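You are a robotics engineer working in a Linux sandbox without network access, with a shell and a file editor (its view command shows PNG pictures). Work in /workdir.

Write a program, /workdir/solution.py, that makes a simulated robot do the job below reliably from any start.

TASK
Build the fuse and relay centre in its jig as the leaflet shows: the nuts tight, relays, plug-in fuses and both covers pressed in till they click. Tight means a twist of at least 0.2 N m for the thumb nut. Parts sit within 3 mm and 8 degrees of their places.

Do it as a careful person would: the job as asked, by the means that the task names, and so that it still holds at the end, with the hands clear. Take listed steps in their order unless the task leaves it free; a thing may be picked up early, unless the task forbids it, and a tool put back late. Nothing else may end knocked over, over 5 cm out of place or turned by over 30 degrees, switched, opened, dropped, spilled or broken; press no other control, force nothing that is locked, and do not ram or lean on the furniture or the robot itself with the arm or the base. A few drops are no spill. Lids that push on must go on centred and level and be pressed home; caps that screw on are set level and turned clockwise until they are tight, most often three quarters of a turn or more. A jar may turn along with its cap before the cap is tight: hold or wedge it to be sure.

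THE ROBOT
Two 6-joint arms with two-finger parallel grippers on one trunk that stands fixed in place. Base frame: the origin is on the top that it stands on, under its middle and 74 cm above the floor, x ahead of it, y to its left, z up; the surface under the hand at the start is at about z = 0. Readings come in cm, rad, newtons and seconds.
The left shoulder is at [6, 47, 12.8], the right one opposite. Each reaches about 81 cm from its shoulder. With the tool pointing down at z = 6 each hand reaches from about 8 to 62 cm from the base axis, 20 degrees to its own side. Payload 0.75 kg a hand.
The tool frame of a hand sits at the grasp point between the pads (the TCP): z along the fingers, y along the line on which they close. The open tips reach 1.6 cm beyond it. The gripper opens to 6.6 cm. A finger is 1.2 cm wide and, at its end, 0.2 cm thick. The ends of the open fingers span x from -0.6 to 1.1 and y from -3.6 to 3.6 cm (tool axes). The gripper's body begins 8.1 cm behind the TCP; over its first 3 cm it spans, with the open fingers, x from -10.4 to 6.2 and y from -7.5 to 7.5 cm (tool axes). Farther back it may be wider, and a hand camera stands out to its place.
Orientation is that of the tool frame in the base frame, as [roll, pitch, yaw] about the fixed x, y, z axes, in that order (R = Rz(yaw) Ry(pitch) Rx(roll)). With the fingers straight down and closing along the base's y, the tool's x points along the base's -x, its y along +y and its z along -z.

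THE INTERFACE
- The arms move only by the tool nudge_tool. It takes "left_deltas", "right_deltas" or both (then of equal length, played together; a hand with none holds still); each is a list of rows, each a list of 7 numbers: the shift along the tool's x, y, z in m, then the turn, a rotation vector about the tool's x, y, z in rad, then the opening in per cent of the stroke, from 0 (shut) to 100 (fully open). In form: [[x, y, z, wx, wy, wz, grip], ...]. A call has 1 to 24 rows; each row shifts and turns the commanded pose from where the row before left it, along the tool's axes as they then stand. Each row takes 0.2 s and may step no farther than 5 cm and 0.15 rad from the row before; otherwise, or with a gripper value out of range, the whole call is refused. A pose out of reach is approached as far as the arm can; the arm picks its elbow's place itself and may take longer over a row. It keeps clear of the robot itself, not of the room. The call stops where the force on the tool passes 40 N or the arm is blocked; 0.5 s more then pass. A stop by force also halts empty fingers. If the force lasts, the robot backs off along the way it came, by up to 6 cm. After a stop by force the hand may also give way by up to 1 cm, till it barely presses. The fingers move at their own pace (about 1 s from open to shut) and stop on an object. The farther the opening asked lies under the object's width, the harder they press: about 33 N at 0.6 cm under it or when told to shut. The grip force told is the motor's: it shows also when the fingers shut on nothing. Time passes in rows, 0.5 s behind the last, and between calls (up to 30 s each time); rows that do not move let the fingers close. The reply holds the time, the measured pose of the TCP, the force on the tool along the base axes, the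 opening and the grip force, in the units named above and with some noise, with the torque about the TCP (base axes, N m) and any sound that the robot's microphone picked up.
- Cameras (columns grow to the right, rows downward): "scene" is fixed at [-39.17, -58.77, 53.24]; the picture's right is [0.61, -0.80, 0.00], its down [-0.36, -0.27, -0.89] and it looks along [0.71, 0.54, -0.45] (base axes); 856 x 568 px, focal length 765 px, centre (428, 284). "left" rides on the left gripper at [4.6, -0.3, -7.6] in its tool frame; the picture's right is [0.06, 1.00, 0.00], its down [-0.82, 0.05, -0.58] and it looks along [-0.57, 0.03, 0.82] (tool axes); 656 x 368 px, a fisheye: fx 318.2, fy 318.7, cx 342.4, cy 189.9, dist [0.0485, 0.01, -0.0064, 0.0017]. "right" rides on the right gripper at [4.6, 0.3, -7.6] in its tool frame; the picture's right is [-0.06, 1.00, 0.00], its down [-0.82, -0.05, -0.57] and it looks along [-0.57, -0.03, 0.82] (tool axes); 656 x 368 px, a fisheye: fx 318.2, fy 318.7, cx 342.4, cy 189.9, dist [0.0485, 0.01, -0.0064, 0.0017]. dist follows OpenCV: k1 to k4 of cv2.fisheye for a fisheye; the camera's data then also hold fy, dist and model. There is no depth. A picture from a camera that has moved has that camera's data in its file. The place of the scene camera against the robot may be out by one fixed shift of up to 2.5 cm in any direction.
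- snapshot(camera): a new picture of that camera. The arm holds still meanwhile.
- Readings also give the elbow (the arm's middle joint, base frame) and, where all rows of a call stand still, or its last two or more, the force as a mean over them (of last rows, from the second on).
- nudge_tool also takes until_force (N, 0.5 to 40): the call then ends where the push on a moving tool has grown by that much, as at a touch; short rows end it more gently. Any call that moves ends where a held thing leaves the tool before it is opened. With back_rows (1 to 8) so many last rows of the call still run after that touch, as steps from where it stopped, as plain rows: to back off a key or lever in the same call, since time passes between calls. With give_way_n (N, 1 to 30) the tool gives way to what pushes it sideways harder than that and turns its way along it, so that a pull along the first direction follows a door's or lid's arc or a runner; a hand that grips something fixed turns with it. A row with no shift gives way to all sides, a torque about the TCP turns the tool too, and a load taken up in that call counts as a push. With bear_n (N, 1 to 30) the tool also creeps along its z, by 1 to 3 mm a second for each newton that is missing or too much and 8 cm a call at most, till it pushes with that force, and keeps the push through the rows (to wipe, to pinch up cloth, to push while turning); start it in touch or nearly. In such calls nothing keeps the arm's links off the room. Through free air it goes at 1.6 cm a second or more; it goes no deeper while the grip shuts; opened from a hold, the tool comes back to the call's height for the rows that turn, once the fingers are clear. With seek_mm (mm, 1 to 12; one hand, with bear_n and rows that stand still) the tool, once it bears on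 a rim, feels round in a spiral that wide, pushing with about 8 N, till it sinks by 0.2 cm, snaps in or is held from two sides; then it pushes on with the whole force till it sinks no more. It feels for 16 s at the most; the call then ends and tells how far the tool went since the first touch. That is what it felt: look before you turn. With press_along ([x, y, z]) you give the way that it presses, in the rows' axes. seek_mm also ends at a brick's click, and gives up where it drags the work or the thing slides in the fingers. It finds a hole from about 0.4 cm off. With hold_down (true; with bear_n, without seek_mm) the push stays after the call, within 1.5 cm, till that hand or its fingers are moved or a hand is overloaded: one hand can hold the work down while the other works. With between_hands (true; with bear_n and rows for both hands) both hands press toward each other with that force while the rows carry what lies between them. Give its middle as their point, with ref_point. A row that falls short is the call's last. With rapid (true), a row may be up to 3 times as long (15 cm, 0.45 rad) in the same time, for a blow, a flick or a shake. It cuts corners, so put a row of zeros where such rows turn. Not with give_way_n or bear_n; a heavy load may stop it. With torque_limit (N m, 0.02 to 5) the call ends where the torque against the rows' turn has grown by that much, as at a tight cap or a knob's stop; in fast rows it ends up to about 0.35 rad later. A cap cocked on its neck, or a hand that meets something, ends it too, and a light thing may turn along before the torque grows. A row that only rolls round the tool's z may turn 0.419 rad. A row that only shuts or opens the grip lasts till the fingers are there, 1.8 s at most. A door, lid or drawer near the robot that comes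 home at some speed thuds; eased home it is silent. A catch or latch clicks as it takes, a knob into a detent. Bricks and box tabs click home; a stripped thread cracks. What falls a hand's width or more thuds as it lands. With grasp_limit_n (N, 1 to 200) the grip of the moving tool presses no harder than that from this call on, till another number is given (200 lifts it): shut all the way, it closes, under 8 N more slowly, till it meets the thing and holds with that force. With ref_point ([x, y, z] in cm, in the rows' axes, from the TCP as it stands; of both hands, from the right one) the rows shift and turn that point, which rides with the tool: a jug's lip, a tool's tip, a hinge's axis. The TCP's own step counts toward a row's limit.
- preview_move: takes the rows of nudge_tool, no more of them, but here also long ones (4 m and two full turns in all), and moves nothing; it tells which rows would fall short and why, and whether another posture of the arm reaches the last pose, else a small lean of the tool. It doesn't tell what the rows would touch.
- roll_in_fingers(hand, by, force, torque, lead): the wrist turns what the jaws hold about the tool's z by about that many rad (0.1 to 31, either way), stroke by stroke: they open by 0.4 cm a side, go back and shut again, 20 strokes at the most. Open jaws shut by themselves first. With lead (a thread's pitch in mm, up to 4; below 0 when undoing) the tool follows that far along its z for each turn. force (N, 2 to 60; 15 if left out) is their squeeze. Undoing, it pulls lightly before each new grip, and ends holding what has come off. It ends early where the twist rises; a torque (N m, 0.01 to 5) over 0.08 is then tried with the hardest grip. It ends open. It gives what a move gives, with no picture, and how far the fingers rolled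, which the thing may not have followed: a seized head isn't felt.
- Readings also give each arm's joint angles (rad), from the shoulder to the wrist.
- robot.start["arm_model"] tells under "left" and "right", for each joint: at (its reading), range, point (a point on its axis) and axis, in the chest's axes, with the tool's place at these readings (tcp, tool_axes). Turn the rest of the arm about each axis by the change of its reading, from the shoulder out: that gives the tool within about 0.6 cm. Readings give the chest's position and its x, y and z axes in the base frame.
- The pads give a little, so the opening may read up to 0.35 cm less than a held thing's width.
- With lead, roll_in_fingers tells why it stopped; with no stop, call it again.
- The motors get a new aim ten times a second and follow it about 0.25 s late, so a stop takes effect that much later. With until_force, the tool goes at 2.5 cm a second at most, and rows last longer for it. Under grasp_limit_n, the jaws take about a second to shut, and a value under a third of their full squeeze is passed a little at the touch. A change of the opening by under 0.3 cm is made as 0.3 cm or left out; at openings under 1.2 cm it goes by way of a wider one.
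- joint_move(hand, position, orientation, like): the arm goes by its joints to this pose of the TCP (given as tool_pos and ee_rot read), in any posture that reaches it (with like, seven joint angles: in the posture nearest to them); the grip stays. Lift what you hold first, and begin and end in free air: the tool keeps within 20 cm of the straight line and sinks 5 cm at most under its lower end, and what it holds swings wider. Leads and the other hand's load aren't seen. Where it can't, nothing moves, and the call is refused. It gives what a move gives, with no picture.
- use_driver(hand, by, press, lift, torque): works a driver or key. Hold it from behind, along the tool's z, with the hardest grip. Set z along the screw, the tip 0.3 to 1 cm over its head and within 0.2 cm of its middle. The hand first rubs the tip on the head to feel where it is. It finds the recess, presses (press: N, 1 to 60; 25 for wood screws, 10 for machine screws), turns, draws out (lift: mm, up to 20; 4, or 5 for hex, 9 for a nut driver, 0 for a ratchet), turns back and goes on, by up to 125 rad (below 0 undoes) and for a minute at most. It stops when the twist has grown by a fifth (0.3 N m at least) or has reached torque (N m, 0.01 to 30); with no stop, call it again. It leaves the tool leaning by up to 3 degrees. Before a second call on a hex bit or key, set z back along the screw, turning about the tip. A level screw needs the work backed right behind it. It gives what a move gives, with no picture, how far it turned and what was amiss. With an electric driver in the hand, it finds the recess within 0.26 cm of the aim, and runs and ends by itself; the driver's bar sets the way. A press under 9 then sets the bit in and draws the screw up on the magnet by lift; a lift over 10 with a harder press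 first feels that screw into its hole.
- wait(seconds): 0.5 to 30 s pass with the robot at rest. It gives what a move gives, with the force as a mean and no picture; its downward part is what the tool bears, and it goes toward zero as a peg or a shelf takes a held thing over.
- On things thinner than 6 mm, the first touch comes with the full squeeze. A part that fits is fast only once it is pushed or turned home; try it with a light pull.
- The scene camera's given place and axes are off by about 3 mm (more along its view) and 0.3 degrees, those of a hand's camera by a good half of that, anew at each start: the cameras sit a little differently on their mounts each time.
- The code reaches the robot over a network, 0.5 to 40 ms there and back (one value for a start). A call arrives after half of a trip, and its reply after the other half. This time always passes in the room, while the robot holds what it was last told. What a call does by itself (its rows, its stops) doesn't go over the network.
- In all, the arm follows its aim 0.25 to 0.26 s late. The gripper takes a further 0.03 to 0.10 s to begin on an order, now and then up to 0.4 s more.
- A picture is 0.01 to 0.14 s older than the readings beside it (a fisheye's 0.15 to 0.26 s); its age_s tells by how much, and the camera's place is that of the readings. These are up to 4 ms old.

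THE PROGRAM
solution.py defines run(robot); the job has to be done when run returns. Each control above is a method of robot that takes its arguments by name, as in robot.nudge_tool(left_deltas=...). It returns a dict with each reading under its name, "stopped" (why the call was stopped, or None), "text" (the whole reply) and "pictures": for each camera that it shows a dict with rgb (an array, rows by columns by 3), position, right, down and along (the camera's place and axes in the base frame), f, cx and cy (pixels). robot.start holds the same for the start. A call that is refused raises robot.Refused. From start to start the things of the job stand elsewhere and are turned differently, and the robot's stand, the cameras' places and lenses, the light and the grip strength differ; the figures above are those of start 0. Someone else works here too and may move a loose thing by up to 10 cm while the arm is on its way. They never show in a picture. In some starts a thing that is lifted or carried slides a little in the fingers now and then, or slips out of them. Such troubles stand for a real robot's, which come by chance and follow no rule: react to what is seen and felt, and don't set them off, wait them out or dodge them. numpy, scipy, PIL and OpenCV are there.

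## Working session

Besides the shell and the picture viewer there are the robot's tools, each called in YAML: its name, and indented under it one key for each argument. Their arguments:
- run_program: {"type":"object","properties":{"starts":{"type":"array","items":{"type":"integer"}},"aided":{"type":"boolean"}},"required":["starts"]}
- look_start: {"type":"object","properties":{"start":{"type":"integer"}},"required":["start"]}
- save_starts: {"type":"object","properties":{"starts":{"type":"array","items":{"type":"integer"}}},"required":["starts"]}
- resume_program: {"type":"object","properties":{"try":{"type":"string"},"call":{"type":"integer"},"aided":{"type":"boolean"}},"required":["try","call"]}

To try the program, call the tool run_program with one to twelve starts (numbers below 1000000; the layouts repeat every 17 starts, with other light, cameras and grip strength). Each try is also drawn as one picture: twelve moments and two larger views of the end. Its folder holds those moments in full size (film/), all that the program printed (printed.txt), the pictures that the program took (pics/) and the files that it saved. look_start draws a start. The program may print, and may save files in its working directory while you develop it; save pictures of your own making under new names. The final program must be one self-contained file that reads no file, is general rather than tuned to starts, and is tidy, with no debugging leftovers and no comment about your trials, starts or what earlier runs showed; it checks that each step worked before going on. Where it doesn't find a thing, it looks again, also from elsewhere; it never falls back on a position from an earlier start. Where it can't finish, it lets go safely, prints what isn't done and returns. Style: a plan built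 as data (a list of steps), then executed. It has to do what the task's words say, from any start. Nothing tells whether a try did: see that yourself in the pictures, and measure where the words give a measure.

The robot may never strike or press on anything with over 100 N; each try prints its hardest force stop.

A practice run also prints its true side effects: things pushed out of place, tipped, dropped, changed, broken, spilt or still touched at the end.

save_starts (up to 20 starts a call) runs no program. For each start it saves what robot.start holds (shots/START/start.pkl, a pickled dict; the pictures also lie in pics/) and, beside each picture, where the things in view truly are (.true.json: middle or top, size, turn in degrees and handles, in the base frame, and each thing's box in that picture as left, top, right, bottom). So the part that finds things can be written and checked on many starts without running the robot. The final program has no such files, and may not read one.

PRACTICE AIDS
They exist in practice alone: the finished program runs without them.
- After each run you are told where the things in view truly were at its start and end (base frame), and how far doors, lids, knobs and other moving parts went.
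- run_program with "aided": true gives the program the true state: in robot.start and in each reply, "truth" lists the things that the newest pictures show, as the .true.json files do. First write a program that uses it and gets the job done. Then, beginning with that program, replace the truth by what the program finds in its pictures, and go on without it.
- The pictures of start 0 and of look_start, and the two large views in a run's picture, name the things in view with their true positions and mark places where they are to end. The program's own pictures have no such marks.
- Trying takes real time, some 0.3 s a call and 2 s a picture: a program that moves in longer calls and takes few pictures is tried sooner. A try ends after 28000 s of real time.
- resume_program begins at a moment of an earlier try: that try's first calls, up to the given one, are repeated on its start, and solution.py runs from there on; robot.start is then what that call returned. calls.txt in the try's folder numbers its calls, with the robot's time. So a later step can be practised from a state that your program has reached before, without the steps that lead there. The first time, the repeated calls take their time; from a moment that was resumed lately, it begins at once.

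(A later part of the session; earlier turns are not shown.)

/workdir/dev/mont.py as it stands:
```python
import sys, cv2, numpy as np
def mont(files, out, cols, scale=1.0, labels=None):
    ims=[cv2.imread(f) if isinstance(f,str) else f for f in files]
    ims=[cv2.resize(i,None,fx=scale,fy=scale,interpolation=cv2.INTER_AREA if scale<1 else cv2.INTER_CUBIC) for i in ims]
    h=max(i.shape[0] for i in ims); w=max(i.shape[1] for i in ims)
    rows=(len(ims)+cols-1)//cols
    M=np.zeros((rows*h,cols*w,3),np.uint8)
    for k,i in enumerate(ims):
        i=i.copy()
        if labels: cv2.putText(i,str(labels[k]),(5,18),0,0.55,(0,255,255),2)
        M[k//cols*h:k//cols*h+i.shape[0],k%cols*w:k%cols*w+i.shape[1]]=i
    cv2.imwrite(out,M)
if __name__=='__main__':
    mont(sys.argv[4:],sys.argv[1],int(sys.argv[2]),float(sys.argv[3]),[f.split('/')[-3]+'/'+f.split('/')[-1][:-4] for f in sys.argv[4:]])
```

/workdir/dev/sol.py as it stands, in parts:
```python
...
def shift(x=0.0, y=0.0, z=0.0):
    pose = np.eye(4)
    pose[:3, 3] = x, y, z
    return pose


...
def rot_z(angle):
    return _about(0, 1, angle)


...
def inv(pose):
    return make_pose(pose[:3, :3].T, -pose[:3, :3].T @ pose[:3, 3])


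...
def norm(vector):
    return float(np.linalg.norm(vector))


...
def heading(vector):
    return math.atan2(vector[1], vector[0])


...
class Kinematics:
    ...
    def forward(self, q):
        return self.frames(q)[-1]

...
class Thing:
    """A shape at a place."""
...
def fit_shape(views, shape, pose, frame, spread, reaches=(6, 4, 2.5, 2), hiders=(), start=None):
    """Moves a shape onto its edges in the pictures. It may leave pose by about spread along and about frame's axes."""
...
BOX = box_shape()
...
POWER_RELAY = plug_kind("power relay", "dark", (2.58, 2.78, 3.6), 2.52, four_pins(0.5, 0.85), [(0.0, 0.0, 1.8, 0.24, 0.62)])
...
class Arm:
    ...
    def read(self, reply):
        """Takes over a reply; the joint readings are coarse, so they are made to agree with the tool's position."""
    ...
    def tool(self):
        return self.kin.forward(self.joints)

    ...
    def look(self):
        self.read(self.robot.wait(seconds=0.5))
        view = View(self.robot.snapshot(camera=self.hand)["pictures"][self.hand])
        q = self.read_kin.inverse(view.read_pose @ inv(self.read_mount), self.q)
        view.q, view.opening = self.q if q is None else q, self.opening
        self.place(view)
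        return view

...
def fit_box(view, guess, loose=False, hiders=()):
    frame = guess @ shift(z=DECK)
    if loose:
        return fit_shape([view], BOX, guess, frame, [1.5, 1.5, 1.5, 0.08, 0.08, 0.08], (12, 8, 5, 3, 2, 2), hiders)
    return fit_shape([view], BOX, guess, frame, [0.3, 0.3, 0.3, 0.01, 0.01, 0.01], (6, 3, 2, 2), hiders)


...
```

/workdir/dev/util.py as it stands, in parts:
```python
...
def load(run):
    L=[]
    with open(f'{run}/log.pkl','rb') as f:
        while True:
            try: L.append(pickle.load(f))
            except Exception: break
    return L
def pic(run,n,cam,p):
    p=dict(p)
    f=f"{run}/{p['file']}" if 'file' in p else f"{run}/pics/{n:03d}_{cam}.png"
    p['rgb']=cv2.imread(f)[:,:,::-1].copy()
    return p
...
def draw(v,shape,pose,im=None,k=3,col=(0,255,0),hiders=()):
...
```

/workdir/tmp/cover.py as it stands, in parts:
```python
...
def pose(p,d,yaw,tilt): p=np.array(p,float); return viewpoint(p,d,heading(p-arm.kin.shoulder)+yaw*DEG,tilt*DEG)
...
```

```bash
cd /workdir; cut -c1-190 runs/029_start0/log.txt | grep -v "cannot go"; cat > dev/tr.py <<'EOF'
"""python3 dev/tr.py RUN n0 n1 [name]: replies with truth near the busier tool"""
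import sys,glob,re; sys.path.insert(0,'/workdir/dev')
from util import *
run=glob.glob(f'/workdir/runs/{sys.argv[1]}*')[0]; h='right'
for n,name,kw,rep,dt in load(run):
    if 'left_deltas' in kw or kw.get('hand')=='left' or kw.get('camera')=='left': h='left'
    if 'right_deltas' in kw or kw.get('hand')=='right' or kw.get('camera')=='right': h='right'
    if int(sys.argv[2])<=n<=int(sys.argv[3]) and 'left_tool_pos' in rep:
        p=np.array(rep[h+'_tool_pos']); T=[t for t in rep.get('truth') or [] if 'centre' in t and (len(sys.argv)<5 or sys.argv[4] in t['name'])]
        t=min(T,key=lambda t:np.linalg.norm(np.array(t['centre'])-p),default=None)
        snd=' | '.join(l[:110] for l in rep['text'].splitlines() if not re.match(r'(left_|right_|chest|time|left joints|right joints|stops so far)',l))
        print(n,name[:5],len(kw.get(h+'_deltas',[])),p,np.array(rep[h+'_ft_force']),rep[h+'_grip_width'],t and (t['name'][:5],t['centre'],t['yaw'],t['tilt']),snd)
EOF
python3 dev/tr.py 029 664 706
```

```text
 635 resumed /workdir/runs/027_start0/ck/635.pk
 636 CKPT power relay, far row t=857 cpu=1 real=1
 644   examine power relay 2 [ 18.06 -14.07   1.26] up [-1.    0.    0.02] score 0.63 doubt 0.69 odd 0.00
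 644   move True right cost 1.78 tilts 44 45 width 2.78 [33.8  2.5  5.2]
 647    last look 0.74 (was 0.63) seen 80 [ 0.09 -0.07  0.05]
 653    at grip [-0.09 -0.12 -0.11] [-0.4 -6.7  1.3]
 654    shut 2.68 2.78 [-0.12 -0.27 -0.08]
 657    in hand 0.79 seen 56 [ 0.091 -0.048 -0.222 -0.002 -0.007 -0.005]
 660    in hand 0.58 seen 57 [ 0.01  -0.036  0.013 -0.001 -0.037 -0.005]
 660    box 0.62 seen 217 [ 0.089 -0.038 -0.011 -0.004 -0.    -0.002]
 666    in hand 0.54 seen 57 [-0.053 -0.004  0.09   0.    -0.004  0.   ]
 666    box 0.51 seen 174 [ 0.083 -0.056  0.012 -0.006 -0.006 -0.003]
 666    over its place [-0.08  0.   -0.17] [ 0.1 -0.5  0. ]
 669    entered [-0.05 -0.01  0.06] [ 0.2 -0.3  7.8]
 669    seated [-0.05 -0.01  0.06] [ 0.2 -0.3  7.8]
 674    box 0.59 seen 310 [ 0.085 -0.02   0.022 -0.003  0.003 -0.001]
 674    measure power relay, far row [-0.13 -0.1   1.12] angle 0.8 score 0.61 seen 64
 677    box 0.59 seen 310 [ 0.085 -0.02   0.022 -0.003  0.003 -0.001]
 677    box 0.74 seen 481 [ 0.132  0.038  0.028 -0.001  0.004 -0.002]
 677    measure power relay, far row [-0.03  0.01  0.11] angle 0.6 score 0.47 seen 110
 680    box 0.69 seen 158 [ 0.174  0.067  0.096 -0.002 -0.002 -0.005]
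 686    touch [-0.07 -0.14  0.23] [ 8.8 16.1  2.5]
 687    press 10 [ 0.01 -0.    0.34] [ 9.1 15.8  6.8] []
 688    press 18 [0.11 0.06 0.34] [-3.5 -7.4 -1.2] []
 689    press 24 [0.2  0.13 0.36] [ -5.5 -11.2   2. ] []
 690    press 29 [0.21 0.14 0.37] [ 2.   1.9 10.7] []
 691    press 34 [0.21 0.13 0.37] [-0.6 -0.1 14.7] []
 692    press 40 [0.21 0.12 0.37] [-4.5 -8.6 15. ] []
 693    press 48 [0.21 0.14 0.36] [-3.8 -9.2 18.8] []
 694    pressed [ 0.05 -0.12  0.17] [-2.4 -5.5 -2.4] [] None
 695   TROUBLE power relay, far row it did not click
 705 CKPT end t=937 cpu=5 real=114
664 nudge 1 [33.04  2.29  5.48] [1.7 1.9 2.3] 2.68 ('power', [33.5, 3.4, 5.0], -90.0, 2) 
665 wait 0 [33.04  2.26  5.43] [1.1 1.  2.4] 2.68 ('power', [33.5, 3.3, 4.9], -90.0, 2) 
667 nudge 1 [33.04  2.31  5.35] [ 4.3  5.7 -2.3] 2.68 ('power', [33.5, 3.4, 4.9], -90.0, 2) 
668 nudge 1 [32.99  2.3   4.96] [0.5 0.  7.1] 2.68 ('power', [33.5, 3.3, 4.5], -90.0, 2) 
669 nudge 1 [32.97  2.27  4.96] [ 0.2 -0.3  7.8] 2.68 ('power', [33.4, 3.3, 4.5], -90.0, 2) 
670 nudge 1 [32.71  2.16  4.65] [-1.5 -1.7  1.5] 3.4 ('power', [33.1, 3.2, 4.0], -89.0, 10) 
671 nudge 3 [32.66  2.34  7.45] [-1.  -1.2 -4.6] 3.39 ('power', [33.1, 3.2, 3.8], -90.0, 11) 
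672 nudge 1 [32.69  2.37  7.62] [ 0.7  0.9 -4.1] 6.58 ('power', [33.1, 3.2, 3.8], -90.0, 11) 
673 wait 0 [32.72  2.36  7.69] [ 0.7  0.8 -3.8] 6.58 ('power', [33.1, 3.2, 3.8], -90.0, 11) 
675 nudge 19 [28.37  3.05 12.14] [ -2.3 -11.8  -2.6] 6.58 ('power', [33.1, 3.2, 3.8], -90.0, 11) 
676 wait 0 [28.37  3.07 12.1 ] [-3.2 -9.3 -1.2] 6.58 ('power', [33.1, 3.2, 3.8], -90.0, 11) 
678 nudge 17 [33.91  2.96 10.45] [-4.8 -8.3 -0.6] 0.0 ('power', [33.1, 3.2, 3.8], -90.0, 11) 
679 wait 0 [33.92  2.96 10.44] [-4.8 -7.1 -0.8] 0.0 ('power', [33.1, 3.2, 3.8], -90.0, 11) 
681 nudge 1 [33.96  3.01  9.67] [-3.5 -7.4  0.1] 0.0 ('power', [33.1, 3.2, 3.8], -90.0, 11) 
682 nudge 1 [33.8   3.22  8.21] [-1.6 -5.7 -0.1] 0.0 ('power', [33.1, 3.2, 3.8], -90.0, 11) 
683 nudge 1 [33.83  3.48  7.91] [ 5.5  9.7 -1.1] 0.0 ('power', [33.1, 3.2, 3.8], -90.0, 11) 
684 nudge 1 [34.02  3.51  7.92] [ 5.1 10.7  0.5] 0.0 ('power', [33.1, 3.2, 3.8], -90.0, 11) 
685 nudge 1 [33.99  3.49  7.89] [ 8.  15.   1.9] 0.0 ('power', [33.1, 3.2, 3.8], -90.0, 11) 
686 nudge 1 [33.92  3.41  7.41] [ 8.8 16.1  2.5] 0.0 ('power', [33.1, 3.2, 3.8], -90.0, 11) 
687 nudge 2 [33.84  3.26  7.3 ] [ 9.1 15.8  6.8] 0.0 ('power', [33.1, 3.2, 3.8], -90.0, 10) 
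688 nudge 2 [33.75  3.2   7.3 ] [-3.5 -7.4 -1.2] 0.0 ('power', [33.1, 3.2, 3.8], -90.0, 10) 
689 nudge 2 [33.67  3.14  7.28] [ -5.5 -11.2   2. ] 0.0 ('power', [33.1, 3.2, 3.8], -90.0, 10) 
690 nudge 2 [33.66  3.13  7.27] [ 2.   1.9 10.7] 0.0 ('power', [33.1, 3.2, 3.8], -90.0, 10) 
691 nudge 2 [33.66  3.14  7.27] [-0.6 -0.1 14.7] 0.0 ('power', [33.1, 3.2, 3.8], -90.0, 10) 
692 nudge 2 [33.66  3.15  7.27] [-4.5 -8.6 15. ] 0.0 ('power', [33.1, 3.2, 3.8], -90.0, 10) 
693 nudge 2 [33.66  3.14  7.28] [-3.8 -9.2 18.8] 0.0 ('power', [33.1, 3.2, 3.8], -90.0, 10) 
694 nudge 2 [33.81  3.39  7.47] [-2.4 -5.5 -2.4] 0.0 ('power', [33.1, 3.2, 3.8], -90.0, 10) 
695 nudge 3 [33.91  3.6  10.63] [-3.  -4.9 -0.2] 0.0 ('power', [33.1, 3.2, 3.8], -90.0, 10) 
696 wait 0 [33.93  3.64 10.86] [ 0.  -0.1  2.1] 0.0 ('power', [33.1, 3.2, 3.8], -90.0, 10) 
697 wait 0 [33.92  3.63 10.81] [-0.5  0.3  1.5] 0.0 ('power', [33.1, 3.2, 3.8], -90.0, 10) 
698 wait 0 [33.92  3.6  10.78] [ 0. -1.  1.] 0.0 ('power', [33.1, 3.2, 3.8], -90.0, 10) 
699 wait 0 [33.91  3.59 10.74] [ 0.9 -0.6  1.2] 0.0 ('power', [33.1, 3.2, 3.8], -90.0, 10) 
700 wait 0 [33.91  3.59 10.7 ] [-0.9 -1.   0.9] 0.0 ('power', [33.1, 3.2, 3.8], -90.0, 10) 
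701 wait 0 [33.9   3.59 10.67] [-0.1 -0.3  1. ] 0.0 ('power', [33.1, 3.2, 3.8], -90.0, 10) 
702 wait 0 [33.89  3.56 10.64] [-0.4 -0.7  1.4] 0.0 ('power', [33.1, 3.2, 3.8], -90.0, 10) 
703 wait 0 [33.88  3.55 10.61] [-0.6 -1.7  0.8] 0.0 ('power', [33.1, 3.2, 3.8], -90.0, 10) 
704 wait 0 [33.89  3.56 10.56] [ 0.4 -1.5  0.5] 0.0 ('power', [33.1, 3.2, 3.8], -90.0, 10) 
705 wait 0 [33.89  3.56 10.54] [-0.5 -0.9  1.5] 0.0 ('power', [33.1, 3.2, 3.8], -90.0, 10) 
706 wait 0 [33.88  3.55 10.51] [-0.9 -0.9  0.7] 0.0 ('power', [33.1, 3.2, 3.8], -90.0, 10) 
```

```bash
cd /workdir; python3 - <<'EOF'
import sys; sys.path.insert(0,'dev')
from util import *
for n,name,kw,rep,dt in load('runs/029_start0'):
    if 669<=n<=696 and name=='nudge_tool': print(n,np.array(rep['right_joint angles']),rep['right_elbow'])
EOF
cat > dev/live.py <<'EOF'
"""helpers: a run's bench at a checkpoint, and its views by call number"""
import sys,glob,io; sys.path.insert(0,'/workdir/dev')
from util import *
import sol; from sol import *
G=vars(sol); exec(open('/workdir/exp/rec.py').read(),G); G['run']=None; exec(open('/workdir/exp/dev.py').read(),G); G['log']=lambda *a: print(*a)
def rundir(r): return glob.glob(f'/workdir/runs/{r}*')[0]
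def bench_at(r,n):
    d=rundir(r); k=max(int(f.split('/')[-1][:-3]) for f in glob.glob(d+'/ck/*.pk') if int(f.split('/')[-1][:-3])<=n)
    return G['_U'](open(f'{d}/ck/{k}.pk','rb')).load()[0]
_L={}
def view(r,b,n0):
    d=rundir(r)
    if d not in _L: _L[d]=load(d)
    last=None; out=None
    for n,name,kw,rep,dt in _L[d]:
        if n>n0: break
        if 'left_tool_pos' in rep: last=rep
        if name=='snapshot': out=(n,kw['camera'],rep,last)
    n,h,rep,last=out; a=b.arms[h]
    class Rb:
        def wait(s,seconds): return last
        def snapshot(s,camera): return {'pictures':{h:pic(d,n,h,rep['pictures'][h])}}
    a.robot=Rb(); v=a.look(); v.truth=rep.get('truth'); v.n=n; v.arm=a; return v
def flip(im): return im[::-1,::-1].copy()
EOF
cat > tmp/a.py <<'EOF'
import sys; sys.path.insert(0,'/workdir/dev')
from live import *
b=bench_at('029',640); ims=[]; a=b.arms['right']
print(a.mount[:3,3],a.finger_mount[:3,3],a.read_mount[:3,3])
for n in (666,674):
    v=view('029',b,n); t=[t for t in v.truth if t['name']=='power relay' and t['centre'][0]>30 and t['centre'][1]>0][0]
    P=shift(*(np.array(t['centre'])+[.55,.1,.1]))@rot_z(math.pi/2)
    f=fit_shape([v],POWER_RELAY.on_box,P,P,(.3,.3,.1,.02,.02,.02),(10,6,4,3)); print(n,t['centre'],f.score,f.pose[:3,3],(inv(v.tool)@f.pose)[:3,3])
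    hid=[Thing(POWER_RELAY.shape,f.pose).bodies]+[p.bodies for p in b.parts if p.fitted]
    bx=fit_box(v,b.box.pose,hiders=hid); print(bx.score,(inv(bx.pose)@f.pose)[:3,3])
    im=draw(v,BOX,bx.pose,k=2,hiders=hid); im=draw(v,POWER_RELAY.shape,f.pose,im,2,(0,255,255)); ims.append(flip(im)[:,250:1050])
mont(ims,'tmp/m.png',2,1.0,['a','b'])
EOF
python3 tmp/a.py
```

```text
669 [0.904 0.51  0.    1.681 1.101 0.55  1.56 ] [18.32, -31.4, 36.11]
670 [0.906 0.511 0.    1.686 1.1   0.552 1.56 ] [18.32, -31.4, 36.11]
671 [0.908 0.464 0.    1.655 0.99  0.593 1.695] [17.51, -32.21, 36.99]
672 [0.908 0.463 0.    1.653 0.986 0.595 1.696] [17.5, -32.29, 37.0]
675 [ 1.311  0.616  0.     1.084 -0.466  1.346  1.356] [11.7, -25.49, 33.81]
678 [ 1.073  0.956  0.     0.442 -0.038  1.758 -0.518] [19.32, -22.4, 25.2]
681 [ 1.079  0.974  0.     0.435 -0.051  1.756 -0.51 ] [19.3, -22.18, 24.8]
682 [ 1.08   0.998  0.     0.436 -0.045  1.745 -0.506] [19.4, -21.91, 24.11]
683 [ 1.08   0.995  0.     0.45  -0.042  1.723 -0.517] [19.4, -21.91, 24.11]
684 [ 1.082  0.967  0.     0.504 -0.049  1.679 -0.506] [19.2, -22.2, 24.9]
685 [ 1.08   0.965  0.     0.51  -0.047  1.676 -0.508] [19.2, -22.21, 25.01]
686 [ 1.08   0.958  0.     0.539 -0.047  1.658 -0.508] [19.2, -22.3, 25.22]
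687 [ 1.08   0.939  0.     0.581 -0.044  1.634 -0.508] [19.1, -22.5, 25.72]
688 [ 1.08   0.939  0.     0.579 -0.04   1.639 -0.508] [19.1, -22.5, 25.72]
689 [ 1.08   0.941  0.     0.579 -0.038  1.646 -0.508] [19.1, -22.5, 25.72]
690 [ 1.08   0.944  0.     0.572 -0.038  1.651 -0.508] [19.11, -22.5, 25.59]
691 [ 1.08   0.944  0.     0.571 -0.04   1.653 -0.508] [19.11, -22.5, 25.59]
692 [ 1.08   0.944  0.     0.571 -0.04   1.651 -0.508] [19.11, -22.5, 25.59]
693 [ 1.08   0.948  0.     0.565 -0.04   1.655 -0.508] [19.1, -22.38, 25.47]
694 [ 1.08   0.96   0.     0.536 -0.04   1.665 -0.508] [19.22, -22.31, 25.2]
695 [ 1.08   1.04   0.     0.271 -0.042  1.836 -0.511] [19.59, -21.5, 22.9]
[ 4.625  0.109 -7.795] [ 4.786  0.156 -7.738] [ 4.474  0.203 -7.786]
666 [33.5, 3.3, 4.9] 0.45246621284688926 [34.218  3.444  4.94 ] [-0.097 -0.068  1.303]
0.5110026841232173 [2.952 0.357 4.91 ]
674 [33.1, 3.2, 3.8] 0.43225070283779377 [33.536  3.267  3.904] [-2.78  -0.316  3.301]
0.5936459638553685 [2.224 0.158 3.889]
```

View /workdir/tmp/m.png

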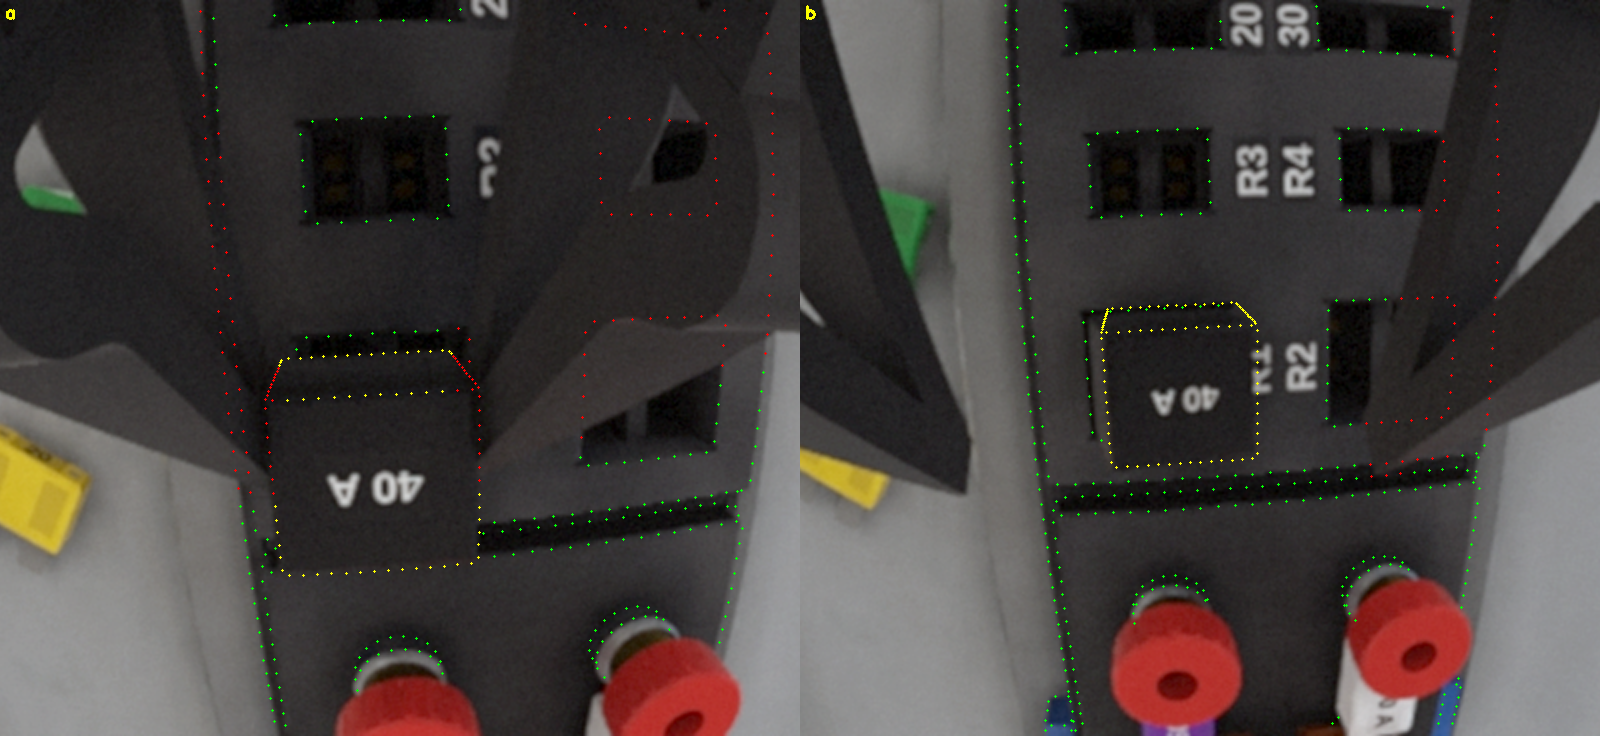

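```bash
cd /workdir; cat > tmp/a.py <<'EOF'
import sys; sys.path.insert(0,'/workdir/dev')
from live import *
b=bench_at('029',640); a=b.arms['right']
print(b.box.pose[:3,3], heading(b.box.pose[:,0]), a.offsets)
for n in (644,647,657,660,666,674,680):
    v=view('029',b,n); print(n,(v.tool-a.tool)[:3,3],(v.q-a.q)*1000,a.tool[:3,3], np.array(a.reply['right_tool_pos'])-a.read_kin.forward(a.q)[:3,3])
for n in (130,136,282,367):
    v=view('027',b,n); a=b.arms['left']; print(n,(v.tool-a.tool)[:3,3],(v.q-a.q)*1000,a.tool[:3,3])
EOF
python3 tmp/a.py
```

```text
[31.216  3.111  0.   ] 0.003268636892943884 [-0.014 -0.    -0.007  0.043 -0.01   0.007]
644 [ 0.095 -0.147 -0.054] [ -6.941  -1.764   3.6     8.137  -0.835 -12.94 ] [ 16.74  -17.596   6.719] [0. 0. 0.]
647 [ 0.307 -0.036 -0.054] [-5.625  0.893  1.309 -6.175 -3.91  -2.623] [ 17.628 -13.523   5.297] [-0.  0. -0.]
657 [ 0.302 -0.055 -0.052] [-6.098  0.624  1.49  -4.975 -3.634 -2.408] [ 18.048 -13.232   5.515] [ 0.  0. -0.]
660 [0.268 0.189 0.175] [ -2.215   7.147 -18.89  -12.09   10.399  15.754] [33.814  2.071  9.307] [0. 0. 0.]
666 [0.239 0.175 0.194] [ -1.423   4.367 -16.459 -19.929   6.708  22.456] [34.052  2.368  5.692] [0. 0. 0.]
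674 [0.227 0.195 0.191] [ -1.198   5.447 -17.429 -17.037   7.879  21.746] [33.676  2.49   7.985] [ 0.  0. -0.]
680 [ 0.155 -0.272  0.006] [ -4.828 -17.597  33.969   0.44  -15.258  -3.489] [34.037  3.25  10.302] [ 0.  0. -0.]
130 [0.049 0.073 0.033] [ 1.41  -2.797  2.889  1.282 -2.591  0.655] [31.365 13.916 11.849]
136 [ 0.025  0.055 -0.005] [ 1.066 -2.092  3.303  0.497 -3.389  1.605] [30.983 14.016  8.192]
282 [ 0.084  0.061 -0.007] [ 2.303 -1.102  1.912  0.251 -3.135  2.216] [33.881 14.519  8.418]
367 [0.114 0.069 0.006] [ 3.191 -1.842  2.428  0.276 -3.959  4.361] [28.61  14.261  8.759]
```

```bash
cd /workdir; wc -l src/*.py; ls; ls runs | tail -8
```

```text
   165 src/10_geom.py
    99 src/20_view.py
   296 src/30_shapes.py
   103 src/40_things.py
   112 src/45_kinds.py
   204 src/50_arm.py
    93 src/60_calib.py
    54 src/62_find.py
    80 src/63_spot.py
    86 src/65_recognise.py
    93 src/70_bench.py
    50 src/72_startup.py
   146 src/74_stock.py
   178 src/75_plan.py
   247 src/80_skills.py
   170 src/90_job.py
  2176 total
data
dev
exp
old
pics
runs
shots
solution.py
src
start0
tmp
025_start27
025_start28
025_start29
025_start30
026_start0
027_start0
028_start0
029_start0
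```

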